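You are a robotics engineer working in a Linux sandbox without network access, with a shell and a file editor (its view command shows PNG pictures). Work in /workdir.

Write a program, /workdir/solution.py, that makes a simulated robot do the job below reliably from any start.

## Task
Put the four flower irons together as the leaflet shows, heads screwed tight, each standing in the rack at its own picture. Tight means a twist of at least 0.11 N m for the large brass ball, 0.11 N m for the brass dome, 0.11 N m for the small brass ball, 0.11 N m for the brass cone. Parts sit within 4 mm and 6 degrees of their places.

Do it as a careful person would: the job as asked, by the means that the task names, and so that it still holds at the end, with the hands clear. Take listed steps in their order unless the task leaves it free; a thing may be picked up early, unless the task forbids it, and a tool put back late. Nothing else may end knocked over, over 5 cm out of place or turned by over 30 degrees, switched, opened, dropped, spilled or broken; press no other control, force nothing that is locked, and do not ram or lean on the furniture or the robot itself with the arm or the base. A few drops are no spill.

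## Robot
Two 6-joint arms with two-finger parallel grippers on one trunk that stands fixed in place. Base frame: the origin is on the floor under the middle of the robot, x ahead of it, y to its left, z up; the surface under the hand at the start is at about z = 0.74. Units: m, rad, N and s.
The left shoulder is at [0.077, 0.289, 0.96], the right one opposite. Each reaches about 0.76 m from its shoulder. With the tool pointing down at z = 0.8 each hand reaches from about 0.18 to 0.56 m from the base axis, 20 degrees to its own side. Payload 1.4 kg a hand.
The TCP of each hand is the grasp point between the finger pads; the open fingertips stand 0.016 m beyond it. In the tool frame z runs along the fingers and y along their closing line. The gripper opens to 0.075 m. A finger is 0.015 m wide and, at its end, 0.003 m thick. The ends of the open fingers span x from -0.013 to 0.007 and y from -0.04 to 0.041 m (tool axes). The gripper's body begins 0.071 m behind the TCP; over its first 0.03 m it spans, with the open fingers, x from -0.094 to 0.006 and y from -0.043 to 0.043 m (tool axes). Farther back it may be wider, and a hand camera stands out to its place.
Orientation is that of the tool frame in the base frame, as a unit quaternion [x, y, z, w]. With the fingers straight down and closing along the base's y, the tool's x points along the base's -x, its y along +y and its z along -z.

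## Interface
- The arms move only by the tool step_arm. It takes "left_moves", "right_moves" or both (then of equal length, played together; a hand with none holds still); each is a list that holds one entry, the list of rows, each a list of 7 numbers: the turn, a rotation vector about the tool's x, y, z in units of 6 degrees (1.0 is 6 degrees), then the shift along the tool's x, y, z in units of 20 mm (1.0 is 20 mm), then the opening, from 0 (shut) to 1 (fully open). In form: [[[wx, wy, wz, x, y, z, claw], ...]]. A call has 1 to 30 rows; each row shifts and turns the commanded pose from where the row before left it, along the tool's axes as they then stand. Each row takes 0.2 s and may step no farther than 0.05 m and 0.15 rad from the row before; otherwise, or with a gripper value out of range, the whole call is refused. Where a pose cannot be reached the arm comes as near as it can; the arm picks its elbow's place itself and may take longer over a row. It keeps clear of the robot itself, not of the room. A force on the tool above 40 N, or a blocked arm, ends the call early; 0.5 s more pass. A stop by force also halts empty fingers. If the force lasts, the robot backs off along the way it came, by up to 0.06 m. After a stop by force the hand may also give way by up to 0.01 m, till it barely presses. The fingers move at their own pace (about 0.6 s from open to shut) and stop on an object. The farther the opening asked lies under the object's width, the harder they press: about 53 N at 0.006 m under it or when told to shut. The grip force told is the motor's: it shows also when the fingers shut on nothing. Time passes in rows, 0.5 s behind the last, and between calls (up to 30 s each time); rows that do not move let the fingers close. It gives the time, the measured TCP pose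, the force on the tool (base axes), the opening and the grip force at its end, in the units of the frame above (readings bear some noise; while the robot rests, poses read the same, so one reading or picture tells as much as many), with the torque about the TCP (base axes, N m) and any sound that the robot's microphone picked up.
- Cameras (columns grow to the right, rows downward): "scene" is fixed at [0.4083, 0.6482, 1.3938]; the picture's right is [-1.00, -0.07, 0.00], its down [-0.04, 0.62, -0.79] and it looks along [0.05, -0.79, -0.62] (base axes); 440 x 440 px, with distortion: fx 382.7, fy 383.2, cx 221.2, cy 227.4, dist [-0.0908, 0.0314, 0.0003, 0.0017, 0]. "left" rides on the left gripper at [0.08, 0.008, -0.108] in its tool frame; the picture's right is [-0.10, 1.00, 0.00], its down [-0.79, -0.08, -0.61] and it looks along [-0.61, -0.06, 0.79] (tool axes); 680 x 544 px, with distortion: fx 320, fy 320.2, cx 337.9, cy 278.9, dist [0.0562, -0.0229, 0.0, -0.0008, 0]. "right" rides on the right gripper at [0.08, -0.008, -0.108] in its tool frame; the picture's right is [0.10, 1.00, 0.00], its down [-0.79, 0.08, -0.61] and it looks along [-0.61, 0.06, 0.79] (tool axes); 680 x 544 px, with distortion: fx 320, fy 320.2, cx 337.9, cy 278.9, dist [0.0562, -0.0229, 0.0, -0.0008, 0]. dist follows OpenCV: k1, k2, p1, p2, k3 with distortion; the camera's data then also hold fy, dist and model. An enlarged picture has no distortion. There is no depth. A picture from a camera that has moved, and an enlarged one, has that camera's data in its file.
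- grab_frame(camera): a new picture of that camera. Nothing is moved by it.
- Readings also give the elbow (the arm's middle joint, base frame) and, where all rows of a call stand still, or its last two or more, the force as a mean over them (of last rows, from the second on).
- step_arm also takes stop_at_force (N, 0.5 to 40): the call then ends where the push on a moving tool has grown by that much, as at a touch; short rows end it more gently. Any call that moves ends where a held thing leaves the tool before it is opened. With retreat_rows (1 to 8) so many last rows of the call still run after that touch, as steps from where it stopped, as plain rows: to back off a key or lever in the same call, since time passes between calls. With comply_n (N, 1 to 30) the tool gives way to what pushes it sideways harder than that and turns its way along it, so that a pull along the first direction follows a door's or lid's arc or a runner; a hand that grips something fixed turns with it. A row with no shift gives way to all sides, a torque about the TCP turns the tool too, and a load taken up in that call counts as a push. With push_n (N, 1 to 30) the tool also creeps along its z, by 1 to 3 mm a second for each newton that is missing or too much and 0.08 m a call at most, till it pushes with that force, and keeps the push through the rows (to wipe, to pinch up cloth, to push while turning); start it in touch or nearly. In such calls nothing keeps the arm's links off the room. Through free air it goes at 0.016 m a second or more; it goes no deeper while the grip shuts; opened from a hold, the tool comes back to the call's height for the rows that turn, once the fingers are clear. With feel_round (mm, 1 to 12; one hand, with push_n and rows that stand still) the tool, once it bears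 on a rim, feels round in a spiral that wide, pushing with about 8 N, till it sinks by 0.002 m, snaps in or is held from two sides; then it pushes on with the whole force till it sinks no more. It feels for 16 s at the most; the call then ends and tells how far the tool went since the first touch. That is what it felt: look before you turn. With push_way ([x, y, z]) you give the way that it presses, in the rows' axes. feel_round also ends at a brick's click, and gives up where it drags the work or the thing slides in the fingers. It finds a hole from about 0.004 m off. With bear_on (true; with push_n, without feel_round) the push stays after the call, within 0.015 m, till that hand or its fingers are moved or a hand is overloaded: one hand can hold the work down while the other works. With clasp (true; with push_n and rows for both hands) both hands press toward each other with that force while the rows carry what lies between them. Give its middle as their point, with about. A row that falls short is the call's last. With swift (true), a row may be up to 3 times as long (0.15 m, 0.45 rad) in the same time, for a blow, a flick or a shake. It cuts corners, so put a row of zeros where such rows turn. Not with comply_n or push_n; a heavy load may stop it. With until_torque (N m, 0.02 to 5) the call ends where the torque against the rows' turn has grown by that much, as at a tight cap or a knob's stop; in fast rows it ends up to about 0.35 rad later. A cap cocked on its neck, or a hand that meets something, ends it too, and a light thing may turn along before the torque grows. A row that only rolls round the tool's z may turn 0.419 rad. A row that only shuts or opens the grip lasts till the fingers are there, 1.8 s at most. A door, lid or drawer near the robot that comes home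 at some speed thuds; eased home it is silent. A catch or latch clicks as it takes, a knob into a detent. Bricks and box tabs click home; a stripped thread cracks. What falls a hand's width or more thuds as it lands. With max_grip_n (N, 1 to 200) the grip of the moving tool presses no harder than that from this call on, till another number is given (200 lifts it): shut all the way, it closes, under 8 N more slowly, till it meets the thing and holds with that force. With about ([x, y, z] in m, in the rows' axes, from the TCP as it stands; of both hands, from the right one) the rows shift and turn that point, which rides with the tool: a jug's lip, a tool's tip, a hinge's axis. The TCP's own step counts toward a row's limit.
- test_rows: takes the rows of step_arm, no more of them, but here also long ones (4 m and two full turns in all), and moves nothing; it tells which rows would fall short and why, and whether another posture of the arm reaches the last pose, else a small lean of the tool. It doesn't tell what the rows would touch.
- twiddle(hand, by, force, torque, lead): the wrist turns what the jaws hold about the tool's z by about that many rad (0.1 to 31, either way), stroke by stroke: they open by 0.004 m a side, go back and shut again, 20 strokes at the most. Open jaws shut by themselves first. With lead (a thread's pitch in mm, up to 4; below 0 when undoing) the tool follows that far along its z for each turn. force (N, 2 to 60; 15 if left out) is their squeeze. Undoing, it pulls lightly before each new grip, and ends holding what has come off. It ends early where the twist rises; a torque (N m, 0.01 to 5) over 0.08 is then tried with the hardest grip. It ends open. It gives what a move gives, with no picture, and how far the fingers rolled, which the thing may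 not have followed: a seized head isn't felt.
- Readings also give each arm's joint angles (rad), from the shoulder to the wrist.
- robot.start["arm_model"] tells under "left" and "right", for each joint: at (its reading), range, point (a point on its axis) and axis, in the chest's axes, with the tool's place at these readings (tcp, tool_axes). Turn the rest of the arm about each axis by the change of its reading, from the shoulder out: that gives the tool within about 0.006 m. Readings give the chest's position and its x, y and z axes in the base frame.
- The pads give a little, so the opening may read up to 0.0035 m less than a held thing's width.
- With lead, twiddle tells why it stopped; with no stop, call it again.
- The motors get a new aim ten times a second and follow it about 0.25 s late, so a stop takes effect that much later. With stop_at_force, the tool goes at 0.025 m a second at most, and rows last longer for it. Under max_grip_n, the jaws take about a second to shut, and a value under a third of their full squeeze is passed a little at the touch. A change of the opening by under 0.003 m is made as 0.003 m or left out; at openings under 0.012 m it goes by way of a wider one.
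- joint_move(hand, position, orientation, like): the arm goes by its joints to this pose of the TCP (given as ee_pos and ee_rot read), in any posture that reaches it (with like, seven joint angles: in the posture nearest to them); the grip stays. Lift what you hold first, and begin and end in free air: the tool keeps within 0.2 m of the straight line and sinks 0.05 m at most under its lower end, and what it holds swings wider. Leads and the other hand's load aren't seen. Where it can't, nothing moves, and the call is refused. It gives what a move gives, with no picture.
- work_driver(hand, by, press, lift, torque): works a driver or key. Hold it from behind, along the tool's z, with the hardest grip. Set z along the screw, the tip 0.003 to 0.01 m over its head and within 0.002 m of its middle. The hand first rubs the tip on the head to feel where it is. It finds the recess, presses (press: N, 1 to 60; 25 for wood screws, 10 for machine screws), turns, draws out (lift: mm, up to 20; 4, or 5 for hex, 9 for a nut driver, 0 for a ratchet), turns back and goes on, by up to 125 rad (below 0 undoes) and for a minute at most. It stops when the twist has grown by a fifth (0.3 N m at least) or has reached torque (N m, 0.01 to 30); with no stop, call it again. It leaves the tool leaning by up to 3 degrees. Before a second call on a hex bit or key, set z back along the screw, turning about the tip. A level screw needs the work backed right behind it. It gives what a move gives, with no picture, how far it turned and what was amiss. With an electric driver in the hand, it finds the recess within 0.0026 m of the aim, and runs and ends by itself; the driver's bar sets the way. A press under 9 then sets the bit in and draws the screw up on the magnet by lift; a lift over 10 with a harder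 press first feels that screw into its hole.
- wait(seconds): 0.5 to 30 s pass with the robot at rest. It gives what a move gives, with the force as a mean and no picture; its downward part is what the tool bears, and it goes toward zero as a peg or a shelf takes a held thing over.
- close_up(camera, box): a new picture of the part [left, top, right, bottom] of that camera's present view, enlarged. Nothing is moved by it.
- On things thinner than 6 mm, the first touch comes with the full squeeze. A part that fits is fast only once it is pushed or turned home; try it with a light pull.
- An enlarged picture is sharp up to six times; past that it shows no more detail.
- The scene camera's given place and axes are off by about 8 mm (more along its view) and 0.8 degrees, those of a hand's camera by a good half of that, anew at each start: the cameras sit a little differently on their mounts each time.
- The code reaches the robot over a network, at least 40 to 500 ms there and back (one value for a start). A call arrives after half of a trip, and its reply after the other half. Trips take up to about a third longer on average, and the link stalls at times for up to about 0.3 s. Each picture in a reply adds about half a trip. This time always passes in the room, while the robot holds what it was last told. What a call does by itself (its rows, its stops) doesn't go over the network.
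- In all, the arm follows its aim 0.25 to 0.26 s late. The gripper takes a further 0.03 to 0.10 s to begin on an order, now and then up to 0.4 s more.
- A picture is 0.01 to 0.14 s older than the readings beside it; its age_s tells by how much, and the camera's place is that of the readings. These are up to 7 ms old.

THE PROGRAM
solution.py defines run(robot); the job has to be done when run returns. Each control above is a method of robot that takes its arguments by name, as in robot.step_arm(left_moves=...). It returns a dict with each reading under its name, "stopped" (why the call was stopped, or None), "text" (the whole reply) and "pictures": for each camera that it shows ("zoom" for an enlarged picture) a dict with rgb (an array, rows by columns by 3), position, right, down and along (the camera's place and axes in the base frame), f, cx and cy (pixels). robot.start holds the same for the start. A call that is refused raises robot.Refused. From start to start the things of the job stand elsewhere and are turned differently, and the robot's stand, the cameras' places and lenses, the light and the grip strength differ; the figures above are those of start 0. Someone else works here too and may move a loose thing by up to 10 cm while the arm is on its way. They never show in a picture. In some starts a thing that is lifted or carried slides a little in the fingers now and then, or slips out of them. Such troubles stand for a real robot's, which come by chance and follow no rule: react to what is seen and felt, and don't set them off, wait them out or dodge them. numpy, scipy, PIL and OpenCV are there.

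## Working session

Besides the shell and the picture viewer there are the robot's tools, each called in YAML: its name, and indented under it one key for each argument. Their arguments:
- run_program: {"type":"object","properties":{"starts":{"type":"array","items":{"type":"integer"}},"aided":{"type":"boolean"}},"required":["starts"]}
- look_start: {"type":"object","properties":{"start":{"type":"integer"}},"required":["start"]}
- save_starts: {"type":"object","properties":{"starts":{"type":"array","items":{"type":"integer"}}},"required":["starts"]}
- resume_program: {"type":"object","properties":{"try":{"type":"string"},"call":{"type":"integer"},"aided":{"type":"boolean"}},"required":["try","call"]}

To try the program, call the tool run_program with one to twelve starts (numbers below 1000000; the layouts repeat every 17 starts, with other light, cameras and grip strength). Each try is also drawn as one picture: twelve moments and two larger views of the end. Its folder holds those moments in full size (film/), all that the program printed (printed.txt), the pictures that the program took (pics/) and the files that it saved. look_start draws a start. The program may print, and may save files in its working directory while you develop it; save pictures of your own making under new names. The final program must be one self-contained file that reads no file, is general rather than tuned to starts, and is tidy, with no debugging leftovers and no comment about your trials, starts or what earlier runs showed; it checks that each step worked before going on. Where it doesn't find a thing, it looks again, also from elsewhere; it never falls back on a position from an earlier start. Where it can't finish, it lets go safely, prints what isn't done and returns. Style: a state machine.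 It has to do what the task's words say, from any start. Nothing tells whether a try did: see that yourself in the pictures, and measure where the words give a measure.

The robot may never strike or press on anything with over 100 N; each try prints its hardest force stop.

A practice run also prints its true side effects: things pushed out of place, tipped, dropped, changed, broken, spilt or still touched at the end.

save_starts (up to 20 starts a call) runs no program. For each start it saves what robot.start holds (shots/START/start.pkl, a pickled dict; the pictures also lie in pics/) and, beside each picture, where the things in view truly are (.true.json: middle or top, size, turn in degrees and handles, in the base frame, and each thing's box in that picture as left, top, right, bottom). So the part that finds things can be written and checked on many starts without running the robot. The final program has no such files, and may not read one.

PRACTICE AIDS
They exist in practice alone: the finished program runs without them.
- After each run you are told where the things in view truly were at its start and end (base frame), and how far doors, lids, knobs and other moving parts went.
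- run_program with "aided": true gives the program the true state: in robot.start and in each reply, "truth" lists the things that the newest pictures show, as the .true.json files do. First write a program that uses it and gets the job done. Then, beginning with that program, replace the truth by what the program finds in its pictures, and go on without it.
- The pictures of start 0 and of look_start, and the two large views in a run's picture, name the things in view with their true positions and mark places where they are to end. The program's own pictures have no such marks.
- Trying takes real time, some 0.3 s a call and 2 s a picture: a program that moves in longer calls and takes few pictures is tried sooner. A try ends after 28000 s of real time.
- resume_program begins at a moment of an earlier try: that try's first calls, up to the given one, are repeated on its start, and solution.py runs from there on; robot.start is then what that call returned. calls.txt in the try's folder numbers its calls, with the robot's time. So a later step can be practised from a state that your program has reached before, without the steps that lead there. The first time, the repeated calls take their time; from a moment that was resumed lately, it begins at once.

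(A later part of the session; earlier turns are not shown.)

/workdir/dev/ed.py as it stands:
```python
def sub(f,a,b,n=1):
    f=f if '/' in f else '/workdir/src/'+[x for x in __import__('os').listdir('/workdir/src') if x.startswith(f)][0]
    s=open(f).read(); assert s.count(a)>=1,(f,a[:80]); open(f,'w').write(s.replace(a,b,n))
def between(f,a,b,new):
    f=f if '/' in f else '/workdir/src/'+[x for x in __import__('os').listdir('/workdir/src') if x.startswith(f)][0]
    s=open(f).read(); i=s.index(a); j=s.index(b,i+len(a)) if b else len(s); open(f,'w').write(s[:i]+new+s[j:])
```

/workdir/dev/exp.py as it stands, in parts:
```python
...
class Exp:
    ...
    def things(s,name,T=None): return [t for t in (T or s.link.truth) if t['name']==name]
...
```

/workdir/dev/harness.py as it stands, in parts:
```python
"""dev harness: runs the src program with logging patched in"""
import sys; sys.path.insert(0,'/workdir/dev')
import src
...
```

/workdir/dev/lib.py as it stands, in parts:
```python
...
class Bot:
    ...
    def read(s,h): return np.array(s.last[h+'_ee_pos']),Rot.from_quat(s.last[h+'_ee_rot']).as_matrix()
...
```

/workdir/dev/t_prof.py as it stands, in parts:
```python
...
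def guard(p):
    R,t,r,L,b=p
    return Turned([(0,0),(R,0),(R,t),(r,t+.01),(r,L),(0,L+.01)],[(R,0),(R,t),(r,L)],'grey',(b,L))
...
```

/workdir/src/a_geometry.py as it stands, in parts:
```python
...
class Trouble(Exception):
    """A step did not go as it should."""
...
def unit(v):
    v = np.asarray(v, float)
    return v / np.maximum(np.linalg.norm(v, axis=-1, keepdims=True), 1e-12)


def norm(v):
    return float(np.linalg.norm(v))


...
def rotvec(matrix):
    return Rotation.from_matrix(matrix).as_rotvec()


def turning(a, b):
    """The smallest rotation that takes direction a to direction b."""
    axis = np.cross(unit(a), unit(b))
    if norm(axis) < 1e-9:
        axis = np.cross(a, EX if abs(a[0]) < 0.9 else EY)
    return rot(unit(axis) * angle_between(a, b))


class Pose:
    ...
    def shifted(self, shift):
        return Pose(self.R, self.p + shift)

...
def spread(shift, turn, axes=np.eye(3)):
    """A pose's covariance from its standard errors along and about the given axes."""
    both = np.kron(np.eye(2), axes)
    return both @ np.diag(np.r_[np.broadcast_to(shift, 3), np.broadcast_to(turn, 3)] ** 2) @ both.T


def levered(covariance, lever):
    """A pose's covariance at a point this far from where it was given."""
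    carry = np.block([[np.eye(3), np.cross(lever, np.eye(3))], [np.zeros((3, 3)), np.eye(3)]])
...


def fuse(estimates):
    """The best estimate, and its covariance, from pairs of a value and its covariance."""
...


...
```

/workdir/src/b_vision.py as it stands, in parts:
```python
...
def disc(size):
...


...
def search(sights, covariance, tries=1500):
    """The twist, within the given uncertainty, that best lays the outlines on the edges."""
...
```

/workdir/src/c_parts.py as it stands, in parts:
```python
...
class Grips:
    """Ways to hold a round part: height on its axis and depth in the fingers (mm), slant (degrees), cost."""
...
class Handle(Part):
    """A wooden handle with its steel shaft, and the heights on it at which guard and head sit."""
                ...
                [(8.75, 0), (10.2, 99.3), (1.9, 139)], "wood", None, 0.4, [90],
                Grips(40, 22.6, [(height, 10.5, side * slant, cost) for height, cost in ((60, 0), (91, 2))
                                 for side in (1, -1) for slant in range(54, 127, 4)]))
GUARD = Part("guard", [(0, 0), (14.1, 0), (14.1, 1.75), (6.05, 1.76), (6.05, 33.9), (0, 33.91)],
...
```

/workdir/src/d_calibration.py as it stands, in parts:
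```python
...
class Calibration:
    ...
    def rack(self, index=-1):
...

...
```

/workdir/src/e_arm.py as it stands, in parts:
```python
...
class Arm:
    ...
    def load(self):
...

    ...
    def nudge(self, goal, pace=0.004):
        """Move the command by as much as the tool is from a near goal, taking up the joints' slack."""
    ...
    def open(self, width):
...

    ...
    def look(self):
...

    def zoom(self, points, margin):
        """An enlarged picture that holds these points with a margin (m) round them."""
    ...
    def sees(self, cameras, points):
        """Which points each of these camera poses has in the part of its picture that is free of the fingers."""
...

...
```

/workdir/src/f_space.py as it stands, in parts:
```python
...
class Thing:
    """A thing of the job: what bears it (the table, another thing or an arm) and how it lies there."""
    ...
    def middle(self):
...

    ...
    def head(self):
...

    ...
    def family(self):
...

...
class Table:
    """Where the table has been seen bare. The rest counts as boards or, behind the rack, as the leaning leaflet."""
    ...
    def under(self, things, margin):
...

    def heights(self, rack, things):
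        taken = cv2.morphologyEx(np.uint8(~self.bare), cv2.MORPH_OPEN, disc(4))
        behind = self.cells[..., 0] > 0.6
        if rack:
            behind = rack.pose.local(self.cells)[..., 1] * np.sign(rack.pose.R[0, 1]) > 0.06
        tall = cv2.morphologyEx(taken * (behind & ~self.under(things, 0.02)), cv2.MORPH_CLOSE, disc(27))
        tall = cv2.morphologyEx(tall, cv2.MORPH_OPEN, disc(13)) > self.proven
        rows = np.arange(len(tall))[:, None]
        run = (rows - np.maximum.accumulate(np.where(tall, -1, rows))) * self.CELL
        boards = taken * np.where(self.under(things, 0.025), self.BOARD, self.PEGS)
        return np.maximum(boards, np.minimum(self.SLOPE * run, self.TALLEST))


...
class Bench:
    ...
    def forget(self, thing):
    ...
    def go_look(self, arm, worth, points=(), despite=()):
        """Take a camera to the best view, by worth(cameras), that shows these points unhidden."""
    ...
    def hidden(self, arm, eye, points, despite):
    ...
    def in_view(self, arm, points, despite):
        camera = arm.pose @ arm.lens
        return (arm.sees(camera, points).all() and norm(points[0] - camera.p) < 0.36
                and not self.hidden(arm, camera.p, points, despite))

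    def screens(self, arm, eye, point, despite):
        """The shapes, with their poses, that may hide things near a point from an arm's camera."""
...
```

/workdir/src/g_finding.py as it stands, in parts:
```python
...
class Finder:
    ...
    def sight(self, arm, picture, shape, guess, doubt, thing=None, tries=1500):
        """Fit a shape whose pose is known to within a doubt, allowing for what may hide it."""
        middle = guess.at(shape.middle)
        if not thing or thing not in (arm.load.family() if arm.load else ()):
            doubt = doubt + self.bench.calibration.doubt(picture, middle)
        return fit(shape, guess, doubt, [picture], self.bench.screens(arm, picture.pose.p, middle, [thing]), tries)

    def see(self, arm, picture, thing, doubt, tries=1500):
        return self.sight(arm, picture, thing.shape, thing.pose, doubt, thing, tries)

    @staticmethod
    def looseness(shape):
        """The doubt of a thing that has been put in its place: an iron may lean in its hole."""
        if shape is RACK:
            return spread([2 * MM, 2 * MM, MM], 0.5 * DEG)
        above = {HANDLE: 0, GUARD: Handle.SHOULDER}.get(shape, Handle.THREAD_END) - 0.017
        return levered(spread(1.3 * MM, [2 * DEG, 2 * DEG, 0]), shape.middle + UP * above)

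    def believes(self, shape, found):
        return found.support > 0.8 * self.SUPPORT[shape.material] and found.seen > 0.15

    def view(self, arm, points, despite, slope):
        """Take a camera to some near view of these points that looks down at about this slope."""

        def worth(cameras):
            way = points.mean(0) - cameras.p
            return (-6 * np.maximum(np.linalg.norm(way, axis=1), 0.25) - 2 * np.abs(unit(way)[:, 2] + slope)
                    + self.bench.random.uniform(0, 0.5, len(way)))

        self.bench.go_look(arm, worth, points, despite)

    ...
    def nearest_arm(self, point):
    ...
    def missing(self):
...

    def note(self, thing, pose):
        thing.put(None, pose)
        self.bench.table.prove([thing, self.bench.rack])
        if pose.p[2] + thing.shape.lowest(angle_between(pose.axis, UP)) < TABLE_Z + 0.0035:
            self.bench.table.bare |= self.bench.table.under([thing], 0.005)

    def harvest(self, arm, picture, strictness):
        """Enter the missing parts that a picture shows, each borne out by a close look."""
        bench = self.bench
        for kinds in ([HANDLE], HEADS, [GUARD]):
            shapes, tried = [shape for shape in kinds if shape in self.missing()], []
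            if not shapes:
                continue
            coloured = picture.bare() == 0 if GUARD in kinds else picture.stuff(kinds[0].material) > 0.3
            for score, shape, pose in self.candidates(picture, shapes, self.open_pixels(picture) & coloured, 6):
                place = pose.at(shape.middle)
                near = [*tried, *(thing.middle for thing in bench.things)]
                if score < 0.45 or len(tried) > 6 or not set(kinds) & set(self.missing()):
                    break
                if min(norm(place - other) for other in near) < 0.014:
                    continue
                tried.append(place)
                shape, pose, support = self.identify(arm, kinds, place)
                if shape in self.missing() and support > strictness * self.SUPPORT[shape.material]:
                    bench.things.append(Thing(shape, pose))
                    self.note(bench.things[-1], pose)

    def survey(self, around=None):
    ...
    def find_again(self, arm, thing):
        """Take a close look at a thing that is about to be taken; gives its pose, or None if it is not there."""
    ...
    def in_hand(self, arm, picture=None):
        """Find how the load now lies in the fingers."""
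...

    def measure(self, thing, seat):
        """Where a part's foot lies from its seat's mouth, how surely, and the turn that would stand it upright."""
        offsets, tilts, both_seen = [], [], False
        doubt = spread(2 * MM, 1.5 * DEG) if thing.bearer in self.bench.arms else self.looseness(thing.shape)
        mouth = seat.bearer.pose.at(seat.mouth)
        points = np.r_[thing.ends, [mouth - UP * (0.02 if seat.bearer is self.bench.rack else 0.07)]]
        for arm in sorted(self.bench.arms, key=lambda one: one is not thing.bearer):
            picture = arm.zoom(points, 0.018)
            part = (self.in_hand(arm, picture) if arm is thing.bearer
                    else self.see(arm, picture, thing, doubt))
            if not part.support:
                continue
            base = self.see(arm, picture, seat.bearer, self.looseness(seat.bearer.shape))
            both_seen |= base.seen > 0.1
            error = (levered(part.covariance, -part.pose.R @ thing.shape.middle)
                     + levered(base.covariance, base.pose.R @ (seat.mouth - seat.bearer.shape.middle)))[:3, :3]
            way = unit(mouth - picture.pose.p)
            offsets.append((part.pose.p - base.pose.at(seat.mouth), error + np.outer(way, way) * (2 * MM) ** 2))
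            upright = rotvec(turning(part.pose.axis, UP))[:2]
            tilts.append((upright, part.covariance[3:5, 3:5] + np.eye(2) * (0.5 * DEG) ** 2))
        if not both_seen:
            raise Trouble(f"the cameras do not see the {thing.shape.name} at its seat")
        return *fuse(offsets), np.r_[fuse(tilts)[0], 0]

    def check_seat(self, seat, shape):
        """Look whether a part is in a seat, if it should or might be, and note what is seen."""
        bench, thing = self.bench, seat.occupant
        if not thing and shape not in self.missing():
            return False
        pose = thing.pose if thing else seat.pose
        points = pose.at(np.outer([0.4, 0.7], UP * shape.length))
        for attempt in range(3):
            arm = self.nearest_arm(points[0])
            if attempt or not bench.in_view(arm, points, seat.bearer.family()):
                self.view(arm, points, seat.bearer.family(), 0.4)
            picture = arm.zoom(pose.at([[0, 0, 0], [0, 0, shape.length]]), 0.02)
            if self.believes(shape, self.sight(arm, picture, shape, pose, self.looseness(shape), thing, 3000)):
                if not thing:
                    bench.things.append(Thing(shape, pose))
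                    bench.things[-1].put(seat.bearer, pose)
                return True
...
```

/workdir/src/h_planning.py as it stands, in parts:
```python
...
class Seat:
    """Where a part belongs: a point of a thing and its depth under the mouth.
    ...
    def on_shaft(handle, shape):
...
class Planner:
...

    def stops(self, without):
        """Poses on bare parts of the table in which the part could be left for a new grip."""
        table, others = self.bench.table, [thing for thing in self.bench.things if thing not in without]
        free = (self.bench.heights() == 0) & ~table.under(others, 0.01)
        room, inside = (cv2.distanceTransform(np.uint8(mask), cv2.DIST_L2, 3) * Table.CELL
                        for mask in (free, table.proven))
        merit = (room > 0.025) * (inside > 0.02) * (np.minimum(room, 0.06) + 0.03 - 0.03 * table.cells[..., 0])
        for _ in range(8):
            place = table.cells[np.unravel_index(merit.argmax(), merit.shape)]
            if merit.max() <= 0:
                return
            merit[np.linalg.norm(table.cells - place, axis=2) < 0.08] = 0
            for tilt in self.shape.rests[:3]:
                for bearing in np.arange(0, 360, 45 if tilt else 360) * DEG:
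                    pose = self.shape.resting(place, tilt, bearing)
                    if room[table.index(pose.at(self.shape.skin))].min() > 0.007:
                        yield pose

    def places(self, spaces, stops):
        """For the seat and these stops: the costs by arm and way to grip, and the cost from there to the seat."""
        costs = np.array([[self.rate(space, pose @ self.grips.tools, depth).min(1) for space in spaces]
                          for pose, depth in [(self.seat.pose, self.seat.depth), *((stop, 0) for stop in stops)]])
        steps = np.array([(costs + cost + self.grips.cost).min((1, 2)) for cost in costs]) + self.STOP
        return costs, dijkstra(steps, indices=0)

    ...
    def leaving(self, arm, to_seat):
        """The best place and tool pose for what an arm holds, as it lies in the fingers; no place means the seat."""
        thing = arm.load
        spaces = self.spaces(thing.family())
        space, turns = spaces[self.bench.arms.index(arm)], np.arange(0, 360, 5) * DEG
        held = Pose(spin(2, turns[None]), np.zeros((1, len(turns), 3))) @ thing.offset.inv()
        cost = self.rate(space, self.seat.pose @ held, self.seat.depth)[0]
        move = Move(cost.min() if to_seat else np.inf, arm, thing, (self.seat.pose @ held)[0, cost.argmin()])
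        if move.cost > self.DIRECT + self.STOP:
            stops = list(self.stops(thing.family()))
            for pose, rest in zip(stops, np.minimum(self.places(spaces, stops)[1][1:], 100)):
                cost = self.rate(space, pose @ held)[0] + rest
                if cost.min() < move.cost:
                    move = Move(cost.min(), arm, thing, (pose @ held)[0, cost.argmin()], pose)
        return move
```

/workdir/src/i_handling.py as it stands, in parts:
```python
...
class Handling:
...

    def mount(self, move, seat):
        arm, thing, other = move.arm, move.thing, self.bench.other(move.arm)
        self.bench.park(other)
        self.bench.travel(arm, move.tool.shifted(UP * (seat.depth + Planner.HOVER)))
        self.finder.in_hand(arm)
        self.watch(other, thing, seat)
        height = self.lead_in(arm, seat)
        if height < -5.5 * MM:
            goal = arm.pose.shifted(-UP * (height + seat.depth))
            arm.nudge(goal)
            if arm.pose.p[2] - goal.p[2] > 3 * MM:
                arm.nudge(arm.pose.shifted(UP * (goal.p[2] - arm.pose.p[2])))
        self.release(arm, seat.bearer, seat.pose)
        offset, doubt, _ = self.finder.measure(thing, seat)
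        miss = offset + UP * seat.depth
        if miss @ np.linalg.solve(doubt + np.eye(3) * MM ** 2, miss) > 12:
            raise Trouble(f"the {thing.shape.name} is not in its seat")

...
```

View /workdir/m1.png

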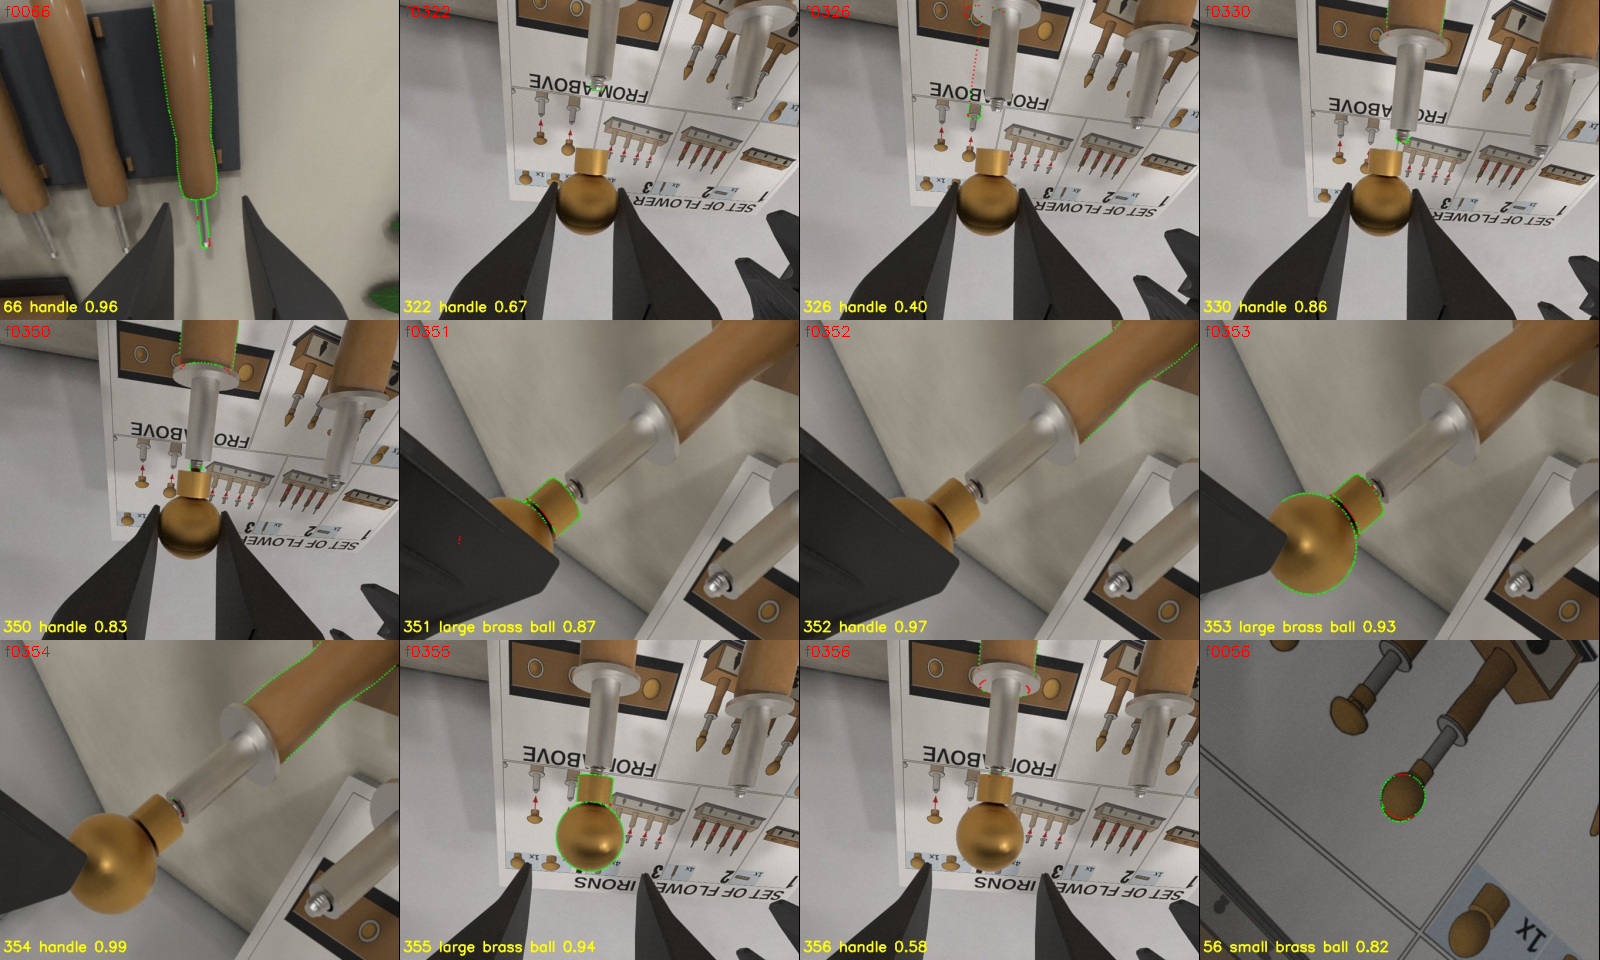

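```bash
cd /workdir && awk '$1>=772 && $1<=781' runs/035_start23/log.txt | cut -c1-150 | grep -v "  # " | tail -12; grep -n "plan handle\|shut . 40" runs/035_start32/log.txt | head -12 | cut -c1-170; python3 - <<'EOF'
import json,glob,numpy as np
for s in range(17):
    T={}
    for f in glob.glob('/workdir/shots/%d/pics/*.true.json'%s):
        d=json.load(open(f)); d=d if isinstance(d,list) else d.get('things',d)
        for t in d: T[(t['name'],round(t['centre'][0],2),round(t['centre'][1],2))]=t
    g=lambda n:[t for t in T.values() if t['name']==n]
    R=g('iron rack')[0]; a=np.radians(R['yaw']); n=np.array([-np.sin(a),np.cos(a)]); n*=np.sign(n[0])
    far=max((np.array(t['centre'][:2])-R['centre'][:2])@n for t in T.values() if t['name'].startswith(('iron h','heat','large','small brass','brass')))
    L=g('leaflet'); out='%d far %.3f'%(s,far)
    if L: out+=' leaflet %.3f size %s'%((np.array(L[0]['centre'][:2])-R['centre'][:2])@n,L[0]['size'])
    for r in g('handle rest'):
        b=np.radians(r['yaw']); u=np.array([-np.sin(b),np.cos(b)]); v=np.array([np.cos(b),np.sin(b)])
        out+=' rest %s '%r['size']+str([tuple(np.round([(np.array(t['centre'][:2])-r['centre'][:2])@w*1e3 for w in(u,v)]).astype(int).tolist()) for t in g('iron handle')])
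    print(out)
EOF
```

```text
 776 1507.6     fit#453 l handle sup 0.96 seen 0.31 [ 1.6  0.8 -0.1  0.4  0.7  0. ]
 776 1507.6  > check_seat
 777 1507.6     fit#454 l guard sup 0.96 seen 0.70 [ 2.5 -0.3  0.   0.1  0.2  0. ]
 777 1507.6  > check_seat
 778 1512.5    sweep l 1 to [558.9   2.7 995. ] miss [ 5.1  3.2 -0.6  0.2  0.2  0.3]
 779 1512.5     fit#455 l large brass ball sup 0.94 seen 0.70 [ 0.8  2.  -0.6 -0.5 -0.2  0. ]
 780 1512.5     fit#456 l large brass ball sup 0.90 seen 0.72 [ 0.8  1.9 -0.6 -0.5 -0.1  0. ]
 780 1512.5     fit#457 l guard sup 0.00 seen 0.00 [0. 0. 0. 0. 0. 0.]
 781 1512.5     fit#458 r large brass ball sup 0.00 seen 0.00 [0. 0. 0. 0. 0. 0.]
 781 1512.5 TROUBLE the cameras do not see the large brass ball at its seat [('inspect', 165), ('check_iron', 353), ('measure', 325)]
 781 1512.5 STATE recover | setting the small brass ball on | real 1402
 781 1512.5  > withdraw
117:  98  147.4   plan handle for the large brass ball left cost 3.9 handle mid [447.6 162.5 759. ] tilt 90 head 5 tool [470.4 164.3 769.5] tilt 8 az -175 place None
128: 104  158.3    shut l 40 got 35.1 F [-1.3  1.2  1. ] T [-0.01  0.01  0.02] w 26.0
144: 110  171.1   plan handle for the large brass ball left cost 4.5 handle mid [445.4 159.9 758.1] tilt 92 head 4 tool [468.6 161.6 767.9] tilt 10 az -176 place None
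156: 116  181.7    shut l 40 got 35.4 F [ 5.2 -0.9  0. ] T [ 0.02  0.04 -0.02] w 21.5
226: 148  227.7   plan handle for the brass dome left cost 5.4 handle mid [451.7 107.2 759.4] tilt 90 head 5 tool [474.5 110.9 769.6] tilt 13 az -124 place None
238: 154  238.9    shut l 40 got 35.2 F [ 1.7 -0.7  0.1] T [0.03 0.01 0.  ] w 21.5
292: 178  278.5   plan handle for the small brass ball left cost 7.3 handle mid [456.   55.3 759.4] tilt 90 head 5 tool [478.   58.9 769.9] tilt 11 az -106 place None
311: 188  295.4    shut l 40 got 35.2 F [ 0.  -0.1 -1. ] T [ 0.03 -0.02  0.05] w 21.4
330: 198  316.5   plan handle for the small brass ball left cost 3.3 handle mid [360.9  31.3 752.8] tilt 90 head -90 tool [359.2  37.3 762.4] tilt 22 az 64 place None
342: 205  329.1    shut l 40 got 35.1 F [ 1.  -2.6  2. ] T [-0.02  0.09  0.05] w 21.7
403: 232  370.0   plan handle for the brass cone right cost 11.0 handle mid [458.4  -1.9 757.9] tilt 90 head 5 tool [446.8  -2.9 768.3] tilt 12 az 5 place None
416: 240  384.4    shut r 40 got 34.6 F [-2.  -1.5  0. ] T [0.02 0.   0.02] w 21.4
0 far 0.021 rest [0.215, 0.085, 0.01] [(21, -81), (21, -26), (22, 26), (22, 81)]
1 far -0.038 rest [0.215, 0.085, 0.01] [(21, -81), (21, -26), (21, 26), (21, 81)]
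2 far -0.001 rest [0.215, 0.085, 0.01] [(21, -81), (20, -26), (21, 26), (22, 81)]
3 far -0.029 rest [0.215, 0.085, 0.01] [(21, -80), (21, -26), (21, 26), (21, 81)]
4 far 0.006 rest [0.215, 0.085, 0.01] [(21, -81), (21, -26), (21, 26), (21, 81)]
5 far 0.064 rest [0.215, 0.085, 0.01] [(21, -81), (21, -26), (21, 26), (21, 81)]
6 far -0.018 rest [0.215, 0.085, 0.01] [(20, -82), (21, -26), (21, 26), (22, 81)]
7 far 0.177 rest [0.215, 0.085, 0.01] [(22, -81), (22, -26), (21, 27), (21, 82)]
8 far -0.063
9 far -0.086 rest [0.215, 0.085, 0.01] [(21, -81), (21, -25), (21, 26), (21, 81)]
10 far 0.069 rest [0.215, 0.085, 0.01] [(21, -81), (21, -26), (20, 27), (20, 81)]
11 far 0.012 rest [0.215, 0.085, 0.01] [(21, -81), (21, -26), (21, 26), (20, 81)]
12 far -0.058 rest [0.215, 0.085, 0.01] [(21, -80), (21, -25), (20, 27), (20, 82)]
13 far 0.023 rest [0.215, 0.085, 0.01] [(22, -80), (22, -25), (21, 27), (20, 82)]
14 far 0.051 rest [0.215, 0.085, 0.01] [(21, -81), (21, -27), (21, 26), (21, 81)]
15 far 0.018 rest [0.215, 0.085, 0.01] [(21, -80), (21, -26), (22, 26), (21, 81)]
16 far -0.013 rest [0.215, 0.085, 0.01] [(21, -81), (21, -26), (22, 26), (22, 80)]
```

```bash
cd /workdir && cat dev/t_plan.py | head -60
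```

```text
from harness import *
class Stub: pass
def truth_bench(s,rng):
    r=Stub(); r.start=pickle.load(open(f'/workdir/shots/{s}/start.pkl','rb')); b=Bench(r); T={}
    for f in glob.glob(f'/workdir/shots/{s}/pics/*.true.json'):
        J=json.load(open(f)); J=J if isinstance(J,list) else J.get('things',J)
        for t in J: T[(t['name'],*t['centre'][:2])]=t
    T=list(T.values()); b.table.bare[:]=True; C=b.table.cells
    for t in T:
        P=Pose(spin(2,t['yaw']*DEG),t['centre'][:2]+[0.74])
        if t['name']=='iron rack': b.rack=Thing(RACK,P); b.things.insert(0,b.rack)
        elif t['name'] in SH:
            sh=SH[t['name']]; tilt=sh.rests[np.abs(sh.rests-t['tilt']*DEG).argmin()]
            Q=sh.resting(P.p,tilt,(t['yaw']+90)*DEG if sh is HANDLE else rng.uniform(-np.pi,np.pi))
            up=t['centre'][2]-Q.at(sh.middle)[2]; b.things.append(Thing(sh,Q.shifted(UP*up*(up>0.003))))
        else: b.table.bare&=~(np.abs(P.local(C)[...,:2])<np.array(t['size'][:2])/2+0.005).all(-1)
    L=b.rack.pose.local(C); b.table.bare&=~((L[...,1]*np.sign(b.rack.pose.R[0,1])>0.08)&(np.abs(L[...,0])<0.2)); b.table.prove(b.things)
    return b
def info(a,tool,thing_pose):
    q,room=a.errors.solve(tool); L=thing_pose.inv()@tool
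    return '%s sl%+.0f d%.0f r%.2f'%(a.name[0],np.sign(-L.R[2,0]+1e-9)*angle_between(L.axis,-UP)/DEG,1e3*norm(L.p[:2])/max(np.hypot(*L.axis[:2]),.2),room)
def do(b,things,grips,seat,log):
    for hop in range(4):
        t0=time.time(); pl=Planner(b,things[0].shape,grips,seat,2*MM)
        m=pl.taking(things)
        if not np.isfinite(m.cost): log.append('%s FAIL'%things[0].shape.name); things[0].put(seat.bearer,seat.pose); return
        a=m.arm; a.q=a.errors.solve(m.tool)[0]; i1=info(a,m.tool,m.thing.pose); m.thing.put(a,m.thing.pose); n=pl.leaving(a,True)
        if m.cost>5.5 or n.place: log.append('%s %.1f [%s]>%s %.0fs'%(m.thing.shape.name.replace('brass ','')[:5],m.cost,i1,'stop' if n.place else 'seat',time.time()-t0))
        if n.place: m.thing.put(None,n.place); things=[m.thing]
        else: m.thing.put(seat.bearer,seat.pose); return
    log.append('LOOP'); m.thing.put(seat.bearer,seat.pose)
if __name__=='__main__':
  for s in map(int,sys.argv[1:]):
    b=truth_bench(s%17,np.random.default_rng(s)); log=[]; loose=lambda sh:[t for t in b.all_of(sh) if not t.bearer]
    far=lambda sh:sorted(range(4),key=lambda k:-norm(Seat.in_rack(b.rack,k).pose.p-np.mean([t.middle for t in loose(sh)],0)))
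    for k in far(HANDLE):
        if loose(HANDLE): do(b,loose(HANDLE),HANDLE.grips,Seat.in_rack(b.rack,k),log)
        else: b.things.append(Thing(HANDLE,Pose())); b.things[-1].put(b.rack,Seat.in_rack(b.rack,k).pose)
    H=[Seat.in_rack(b.rack,k).occupant for k in range(4)]
    for k in far(GUARD):
        if loose(GUARD): do(b,loose(GUARD),GUARD.grips,Seat.on_shaft(H[k],GUARD),log)
    for k in range(4):
        if loose(HEADS[k]): do(b,loose(HEADS[k]),HEADS[k].grips,Seat.on_shaft(H[k],HEADS[k]),log)
        seat=Seat.in_rack(b.rack,k); m=Planner(b,HANDLE,IRON_GRIPS,seat,2*MM).taking([H[k]])
        if m.cost>4: log.append('IRON %.1f [%s]'%(m.cost,info(m.arm,m.tool,H[k].pose)))
    print(s,' | '.join(log),flush=True)
```

```bash
cd /workdir && cat > /tmp/e3.py <<'EOF'
import sys; sys.path.insert(0,'/workdir/dev')
from ed import *
# peg-free grip
sub('c','''                Grips(40, 22.6, [(height, 10.5, side * slant, cost) for height, cost in ((60, 0), (91, 2))
                                 for side in (1, -1) for slant in range(54, 127, 4)]))''','''                Grips(40, 22.6, [(height, 10.5, side * slant, cost) for slant in range(54, 127, 4)
                                 for side, height, cost in ((1, 60, 0), (-1, 60, 0), (1, 91, 2), (-1, 94, 2))]))''')
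# blind grips
sub('h','''    def stops(self, without):''','''    def seating(self, space, tools):
        """The cost of tool poses at the seat, where a head must not hide its own neck from the hand's camera."""
        steep = -unit(self.seat.pose.p + UP * self.shape.length / 2 - (tools @ space.arm.lens).p)[..., 2]
        return self.rate(space, tools, self.seat.depth) + 200 * np.maximum(steep - 0.78, 0) * (self.shape in HEADS)

    def stops(self, without):''')
sub('h','''        costs = np.array([[self.rate(space, pose @ self.grips.tools, depth).min(1) for space in spaces]
                          for pose, depth in [(self.seat.pose, self.seat.depth), *((stop, 0) for stop in stops)]])
''','''        costs = np.array([[rate(space, pose @ self.grips.tools).min(1) for space in spaces]
                          for pose, rate in [(self.seat.pose, self.seating), *((stop, self.rate) for stop in stops)]])
''')
sub('h','cost = self.rate(space, self.seat.pose @ held, self.seat.depth)[0]','cost = self.seating(space, self.seat.pose @ held)[0]')
sub('g','''        return fit(shape, guess, doubt, [picture], self.bench.screens(arm, picture.pose.p, middle, [thing]), tries)
''','''        found = fit(shape, guess, doubt, [picture], self.bench.screens(arm, picture.pose.p, middle, [thing]), tries)
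        eye = unit(picture.pose.p - middle)
        if thing and shape in HEADS and min(found.pose.axis @ eye, thing.pose.axis @ eye) > 0.82:
            found.pose = thing.pose.shifted(found.pose.at(UP * shape.band) - thing.pose.at(UP * shape.band))
        return found
''')
sub('g','''        """Fit a shape whose pose is known to within a doubt, allowing for what may hide it."""''','''        """Fit a shape whose pose is known to within a doubt, allowing for what may hide it.

        A head that is seen from its top hides its neck, so it keeps the axis that it was known to have.
        """''')
# leaflet pictures
sub('f','''    def heights(self, rack, things):
        taken = cv2.morphologyEx(np.uint8(~self.bare), cv2.MORPH_OPEN, disc(4))
        behind = self.cells[..., 0] > 0.6
        if rack:
            behind = rack.pose.local(self.cells)[..., 1] * np.sign(rack.pose.R[0, 1]) > 0.06
        tall = cv2.morphologyEx(taken * (behind & ~self.under(things, 0.02)), cv2.MORPH_CLOSE, disc(27))
''','''    @staticmethod
    def behind(rack, points):
        return rack.pose.local(points)[..., 1] * np.sign(rack.pose.R[0, 1]) > 0.06 if rack else points[..., 0] > 0.6

    def heights(self, rack, things):
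        taken = cv2.morphologyEx(np.uint8(~self.bare), cv2.MORPH_OPEN, disc(4))
        tall = taken * (self.behind(rack, self.cells) & ~self.under(things, 0.02))
        tall = cv2.morphologyEx(tall, cv2.MORPH_CLOSE, disc(27))
''')
sub('g','''    def note(self, thing, pose):
        thing.put(None, pose)
''','''    def note(self, thing, pose):
        """Enter a part that lies on the table, and what that tells of the table."""
        thing.put(None, pose)
        if thing not in self.bench.things:
            self.bench.things.append(thing)
''')
sub('g','''    def harvest(self, arm, picture, strictness):
        """Enter the missing parts that a picture shows, each borne out by a close look."""
        bench = self.bench
''','''    def solid(self, arm, thing, eye):
        """Whether a part that was seen from one eye lies at the same place from another, as no printed one does."""

        def worth(cameras):
            way = thing.middle - cameras.p
            return (-6 * np.maximum(np.linalg.norm(way, axis=1), 0.3) - 3 * np.maximum(unit(way)[:, 2], -0.65)
                    - 6 * np.maximum(unit(way) @ unit(thing.middle - eye), 0.8))

        with suppress(Trouble):
            self.bench.go_look(arm, worth, thing.middle[None])
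            pose = self.find_again(arm, thing)
            return pose and norm(pose.at(thing.shape.middle) - thing.middle) < 8 * MM

    def harvest(self, arm, picture, strictness):
        """Enter the missing parts that a picture shows, each borne out by a close look; near the leaflet, by two."""
        bench, doubtful = self.bench, []
''')
sub('g','''                    bench.things.append(Thing(shape, pose))
                    self.note(bench.things[-1], pose)
''','''                    if Table.behind(bench.rack, pose.p):
                        doubtful.append(Thing(shape, pose))
                    else:
                        self.note(Thing(shape, pose), pose)
        for thing in doubtful:
            if thing.shape in self.missing() and self.solid(arm, thing, picture.pose.p):
                self.note(thing, thing.pose)
''')
# measure against the guard
between('g','    def measure(self, thing, seat):',None,'''    def measure(self, thing, seat):
        """Where a part's foot lies from its seat's mouth, how surely, and the turn that would stand it upright."""
        offsets, tilts, both_seen = [], [], False
        doubt = spread(2 * MM, 1.5 * DEG) if thing.bearer in self.bench.arms else self.looseness(thing.shape)
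        mark = next((one for one in seat.bearer.riders if one.shape is GUARD and one is not thing), seat.bearer)
        mouth = seat.bearer.pose.at(seat.mouth)
        points = np.r_[thing.ends, [mouth - UP * {RACK: 0.02, HANDLE: 0.07, GUARD: 0.04}[mark.shape]]]
        for arm in sorted(self.bench.arms, key=lambda one: one is not thing.bearer):
            picture = arm.zoom(points, 0.018)
            part = self.in_hand(arm, picture) if arm is thing.bearer else self.see(arm, picture, thing, doubt)
            if not part.support:
                continue
            base = self.see(arm, picture, mark, self.looseness(mark.shape))
            both_seen |= base.seen > 0.1
            way, local = unit(mouth - picture.pose.p), mark.pose.local(mouth)
            error = (self.scatter(thing.shape, part, 0 * UP) + self.scatter(mark.shape, base, local)
                     + np.outer(way, way) * (2 * MM) ** 2)
            offsets.append((part.pose.p - base.pose.at(local), error))
            upright = rotvec(turning(part.pose.axis, UP))[:2]
            tilts.append((upright, part.covariance[3:5, 3:5] + np.eye(2) * (0.5 * DEG) ** 2))
        if not both_seen:
            raise Trouble(f"the cameras do not see the {thing.shape.name} at its seat")
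        return *fuse(offsets), np.r_[fuse(tilts)[0], 0]

    def scatter(self, shape, found, point):
        """The covariance of a point of a fitted shape; a fit that is poorly borne out may be far off."""
        weakness = np.clip(self.SUPPORT[shape.material] - found.support, 0, 0.25)
        return (levered(found.covariance, found.pose.R @ (point - shape.middle))[:3, :3]
                + np.eye(3) * (25 * MM * weakness) ** 2)

    def face(self, bearer, points, anew=False):
        """The arm that has these points over a thing in view from the side; one is taken there if need be."""
        arm = self.nearest_arm(points[0])
        if anew or not self.bench.in_view(arm, points, bearer.family()):
            self.view(arm, points, bearer.family(), 0.4)
        return arm

    def check_seat(self, seat, shape):
        """Look whether a part is in a seat, if it should or might be, and note what is seen."""
        bench, thing = self.bench, seat.occupant
        if not thing and shape not in self.missing():
            return False
        pose = thing.pose if thing else seat.pose
        for attempt in range(3):
            arm = self.face(seat.bearer, pose.at(np.outer([0.4, 0.7], UP * shape.length)), attempt > 0)
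            picture = arm.zoom(pose.at([[0, 0, 0], [0, 0, shape.length]]), 0.02)
            if self.believes(shape, self.sight(arm, picture, shape, pose, self.looseness(shape), thing, 3000)):
                if not thing:
                    bench.things.append(Thing(shape, pose))
                    bench.things[-1].put(seat.bearer, pose)
                return True
        if thing:
            bench.forget(thing)
        return False

    def check_iron(self, iron, shape):
        """Look whether an iron has its guard and its head, and whether a tight head is right down on the guard."""
        if all([self.check_seat(Seat.on_shaft(iron, part), part) for part in (GUARD, shape)]) and iron.head.tight:
            for attempt in range(2):
                self.face(iron, iron.pose.at(np.outer([Handle.SHOULDER, HANDLE.length + 0.01], UP)), attempt > 0)
                with suppress(Trouble):
                    offset, doubt, _ = self.measure(iron.head, Seat(iron, UP * Handle.THREAD_END))
                    if offset[2] < 2 * MM + np.sqrt(doubt[2, 2]):
                        return
            iron.head.tight = False
            raise Trouble(f"the {shape.name} is not seen screwed right down")
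''')
sub('f','''        camera = arm.pose @ arm.lens
        return (arm.sees(camera, points).all() and norm(points[0] - camera.p) < 0.36
                and not self.hidden(arm, camera.p, points, despite))''','''        """Whether an arm's camera has these points in a near view that is not too steep."""
        camera = arm.pose @ arm.lens
        way = points[0] - camera.p
        return (arm.sees(camera, points).all() and norm(way) < 0.36 and unit(way)[2] > -0.75
                and not self.hidden(arm, camera.p, points, despite))''')
sub('i','''        if height < -5.5 * MM:
            goal = arm.pose.shifted(-UP * (height + seat.depth))
            arm.nudge(goal)
            if arm.pose.p[2] - goal.p[2] > 3 * MM:
                arm.nudge(arm.pose.shifted(UP * (goal.p[2] - arm.pose.p[2])))
''','''        self.lower(arm, height + seat.depth)
''')
sub('i','''    def mount(self, move, seat):''','''    @staticmethod
    def lower(arm, way):
        """Let the load down this far, or till it rests on something."""
        bottom = command = arm.pose.p[2] - way
        command += way
        while arm.pose.p[2] > bottom + 3 * MM:
            step = min(arm.pose.p[2] - bottom, 15 * MM)
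            arm.nudge(arm.pose.shifted(-UP * step))
            command -= step
            if arm.pose.p[2] - command > 10 * MM:
                return arm.nudge(arm.pose.shifted(UP * (arm.pose.p[2] - command - 5 * MM)))

    def mount(self, move, seat):''')
sub('i','''        bottom = command = arm.pose.p[2] - way
        command += way
''','''        command, bottom = arm.pose.p[2], arm.pose.p[2] - way
''')
EOF
python3 /tmp/e3.py && cd dev && (timeout 560 python3 t_plan.py 0 1 2 3 4 5 6 7 8 > /tmp/p1.txt 2>&1 & timeout 560 python3 t_plan.py 9 10 11 12 13 14 15 16 > /tmp/p2.txt 2>&1; wait); cat /tmp/p1.txt /tmp/p2.txt | cut -c1-420
```

```text
0 handl 6.2 [l sl+86 d10 r0.33]>seat 1s | handl 7.6 [l sl+86 d10 r0.16]>seat 0s | cone 6.7 [l sl+90 d11 r0.13]>seat 0s
1 
2 handl 8.3 [l sl+86 d10 r0.31]>seat 0s | IRON 4.7 [r sl+70 d12 r0.43]
3 large 7.5 [l sl+70 d11 r0.33]>seat 0s
4 dome 15.0 [r sl+160 d9 r0.64]>stop 20s
5 cone 7.1 [r sl-80 d9 r0.97]>seat 0s
6 large 7.6 [r sl-80 d9 r0.30]>seat 0s
7 handl 6.4 [l sl+74 d10 r0.66]>seat 0s | small 7.2 [l sl+90 d9 r0.06]>seat 0s
8 large 5.5 [r sl+60 d9 r0.06]>seat 0s
9 small 15.5 [r sl-100 d11 r0.63]>stop 12s
10 
11 small 15.0 [l sl-70 d11 r0.97]>stop 11s | cone 7.2 [r sl-80 d9 r1.19]>seat 0s
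12 handl 10.1 [r sl+98 d10 r0.42]>stop 5s | cone 8.4 [r sl-70 d11 r1.01]>seat 0s
13 handl 7.1 [l sl+86 d10 r0.18]>seat 0s | cone 14.3 [r sl-90 d9 r0.92]>stop 18s | IRON 4.1 [r sl+70 d12 r0.54]
14 cone 15.7 [r sl+110 d11 r0.15]>stop 18s
15 handl 6.3 [l sl+86 d10 r0.22]>seat 1s | handl 8.7 [l sl+86 d10 r0.17]>seat 0s | handl 11.4 [r sl+98 d10 r0.50]>stop 2s | IRON 4.8 [r sl+70 d12 r0.48] | IRON 5.4 [r sl+65 d12 r0.93]
16 
```

```bash
cd /workdir && python3 - <<'EOF'
import sys; sys.path.insert(0,'/workdir/dev')
from ed import *
sub('g','''                    offset, doubt, _ = self.measure(iron.head, Seat(iron, UP * Handle.THREAD_END))
                    if offset[2] < 2 * MM + np.sqrt(doubt[2, 2]):
''','''                    seen = self.measure(iron.head, Seat(iron, UP * Handle.THREAD_END))[:2]
                    if fuse([seen, (0 * UP, np.diag([0.5 * MM, 0.5 * MM, 1]) ** 2)])[0][2] < 1.8 * MM:
''')
import re
for s in (23,29,32):
    L=open('/workdir/runs/035_start%d/log.txt'%s).read().split('\n'); out=[]
    for l in L:
        if 'STATE screw' in l: print(' '.join(out[-9:])); out=[]; print(s,l.split('|')[1],end=' ')
        m=re.search(r'TWIST (\S+) first (\S+) turn \S+ sum (\S+).* w (\S+)',l)
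        if m: out.append('%s:%s'%(m[3],m[1]))
    print(' '.join(out[-9:]))
    n=[];c=0
    for l in L:
        if '> lead_in' in l: c=0
        if 'MEASURE' in l: c+=1
        if '> release' in l: n.append(c)
    print('measures per mount',n)
EOF
grep -n "crack\|thud\|sound\|click" runs/035_*/log.txt | head
```

```text
23  screwing the large brass ball tight  1240:-0.004 1270:-0.017 1300:-0.046 1330:-0.012 1350:-0.028 1360:0.045 1390:0.024 1420:0.005 1450:0.166
23  screwing the brass dome tight  1360:-0.008 1390:-0.057 1420:-0.021 1450:0.127 1460:0.122 1470:0.152 1480:0.156 1490:0.153 1500:0.224
measures per mount [5, 4, 4, 4, 4, 3, 4, 4, 5, 4, 4, 4]

29  screwing the large brass ball tight  1240:0.049 1270:-0.010 1300:0.016 1330:-0.021 1350:0.001 1360:0.048 1390:0.022 1420:0.011 1450:0.187
29  screwing the brass dome tight  1240:0.043 1270:0.010 1300:0.005 1330:0.032 1350:-0.014 1360:-0.023 1390:-0.010 1420:-0.003 1450:0.209
29  screwing the small brass ball tight  1300:-0.024 1330:0.022 1350:-0.014 1360:0.037 1390:-0.009 1420:0.007 1450:0.090 1460:0.139 1470:0.231
29  screwing the brass cone tight  1270:0.025 1300:0.010 1330:0.002 1350:0.043 1360:-0.022 1390:-0.006 1420:-0.013 1450:0.153 1460:0.168
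measures per mount [0, 5, 4, 4, 4, 4, 4, 4, 5, 3, 5, 4, 5, 6, 7, 4, 5, 4, 10, 4]

32  screwing the large brass ball tight  1390:-0.074 1420:-0.021 1450:0.116 1460:0.117 1470:0.132 1480:0.131 1490:0.113 1500:0.157 1510:0.182
32  screwing the brass dome tight  1350:0.006 1360:-0.024 1390:0.056 1420:-0.005 1450:0.039 1480:0.106 1490:0.109 1500:0.116 1510:0.164
32  screwing the small brass ball tight  1420:-0.009 1450:0.097 1460:0.106 1470:0.109 1480:0.118 1490:0.129 1500:0.127 1510:0.142 1520:0.167
32  screwing the brass cone tight  1420:-0.005 1450:0.080 1460:0.101 1470:0.079 1480:0.116 1490:0.131 1500:0.153 1510:0.094 1520:0.160
measures per mount [6, 4, 5, 5, 6, 4, 6, 7, 6, 4, 8, 11, 12, 4, 9, 5, 6, 4, 8]
```

```bash
cd /workdir && python3 - <<'EOF'
import re
for s in (23,29,32):
    L=open('/workdir/runs/035_start%d/log.txt'%s).read().split('\n'); out=[]; prev=None
    for l in L+['STATE screw | |']:
        if 'STATE screw' in l: print(' '.join(out[-16:])); out=[]; print(s,l.split('|')[1][13:25],end=' ')
        m=re.search(r'TWIST (\S+) first (\S+) turn \S+ sum (\S+) scr (\S+) hold (\S+).* w (\S+)',l)
        if m and float(m[3])>1415: out.append('%s:%.2f/w%s'%(m[3],float(m[1]),m[6]))
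        m=re.search(r'look#.*true \(\[.*?\], \d+, (\S+)\) \(\[.*?\], \d+, (\S+)\)',l)
        if m:
            y=np=float(m[1]),float(m[2])
            if prev: out.append('<%d,%d>'%((prev[0]-y[0]+90)%360-90,(prev[1]-y[1]+180)%360-180))
            prev=y
        m=re.search(r'shut (\w) (\d+) got (\S+)',l)
        if m: out.append('F%s'%m[3])
EOF
```

```text
F34.4 F35.2 F35.1 F35.7 F26.6 F26.6 F29.8 F27.3 F25.7 F21.6
23  large brass F15.6 <149,1> F11.4 <147,0> F17.7 <149,0> F17.5 1420:0.01/w29.9 1450:0.17/w29.9 <101,1> F17.5 F14.9 F56.0 F35.9 F26.4 F23.7
23  brass dome  <147,0> F17.2 1420:-0.02/w28.1 1450:0.13/w28.1 1460:0.12/w28.1 1470:0.15/w28.1 1480:0.16/w28.1 1490:0.15/w28.1 <108,1> F21.8 1500:0.22/w28.1 <1,0> F17.9 F14.4 F56.3 F36.3
23  F39.3 F38.5 F38.6 F38.0 F36.2 F25.3 F27.8 F15.6 F26.6 F26.8 F27.5 F26.7 F29.6 F22.0
29  large brass F12.8 <153,0> F10.7 <151,0> F18.6 <151,-1> F18.3 1420:0.01/w30.1 1450:0.19/w30.1 <83,1> F18.7 F12.8 F48.2 F48.3 F30.5 F22.4
29  brass dome  <151,0> F10.3 <149,0> F18.8 <147,0> F20.1 1420:-0.00/w28.2 1450:0.21/w28.2 <98,2> F19.9 F13.2 F48.3 F48.3 F29.3 F29.4 F21.9
29  small brass <146,0> F32.0 <150,-1> F31.0 1420:0.01/w16.6 1450:0.09/w17.0 1460:0.14/w17.0 1470:0.23/w16.6 <111,2> F30.3 F13.0 F48.6 F48.6 F38.3 F29.9 F23.7
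29  brass cone  <148,0> F14.2 <145,0> F11.6 <147,0> F28.5 <151,0> F29.2 1420:-0.01/w19.0 1450:0.15/w19.0 1460:0.17/w19.0 <109,2> F28.7 F12.7 F49.7 F49.6
29  F35.1 F35.4 F35.2 F35.2 F35.1 F34.6 F34.9 F28.5 F27.2 F26.4 F26.6 F27.0 F21.0
32  large brass 1460:0.12/w30.0 1470:0.13/w29.9 1480:0.13/w29.9 1490:0.11/w29.8 <91,2> F21.4 1500:0.16/w29.8 1510:0.18/w29.9 <2,0> F17.2 F14.7 F55.8 F36.4 F28.8 F27.3 F21.0
32  brass dome  F18.0 1420:-0.01/w27.7 1450:0.04/w27.6 1480:0.11/w27.4 1490:0.11/w27.5 1500:0.12/w27.5 <104,7> F21.1 1510:0.16/w27.7 <1,1> F18.0 F14.8 F54.7 F36.3 F28.7 F21.5
32  small brass 1460:0.11/w16.2 1470:0.11/w16.2 1480:0.12/w16.3 1490:0.13/w16.4 <102,1> F35.5 1500:0.13/w16.3 1510:0.14/w16.1 1520:0.17/w16.2 <2,0> F32.4 F15.2 F55.5 F36.6 F28.4 F22.7
32  brass cone  1420:-0.01/w19.0 1450:0.08/w18.9 1460:0.10/w19.0 1470:0.08/w19.0 1480:0.12/w19.0 1490:0.13/w19.0 <94,0> F32.6 1500:0.15/w18.9 1510:0.09/w19.0 1520:0.16/w18.9 <7,0> F28.7 F14.8 F56.0 F36.2
32  
```

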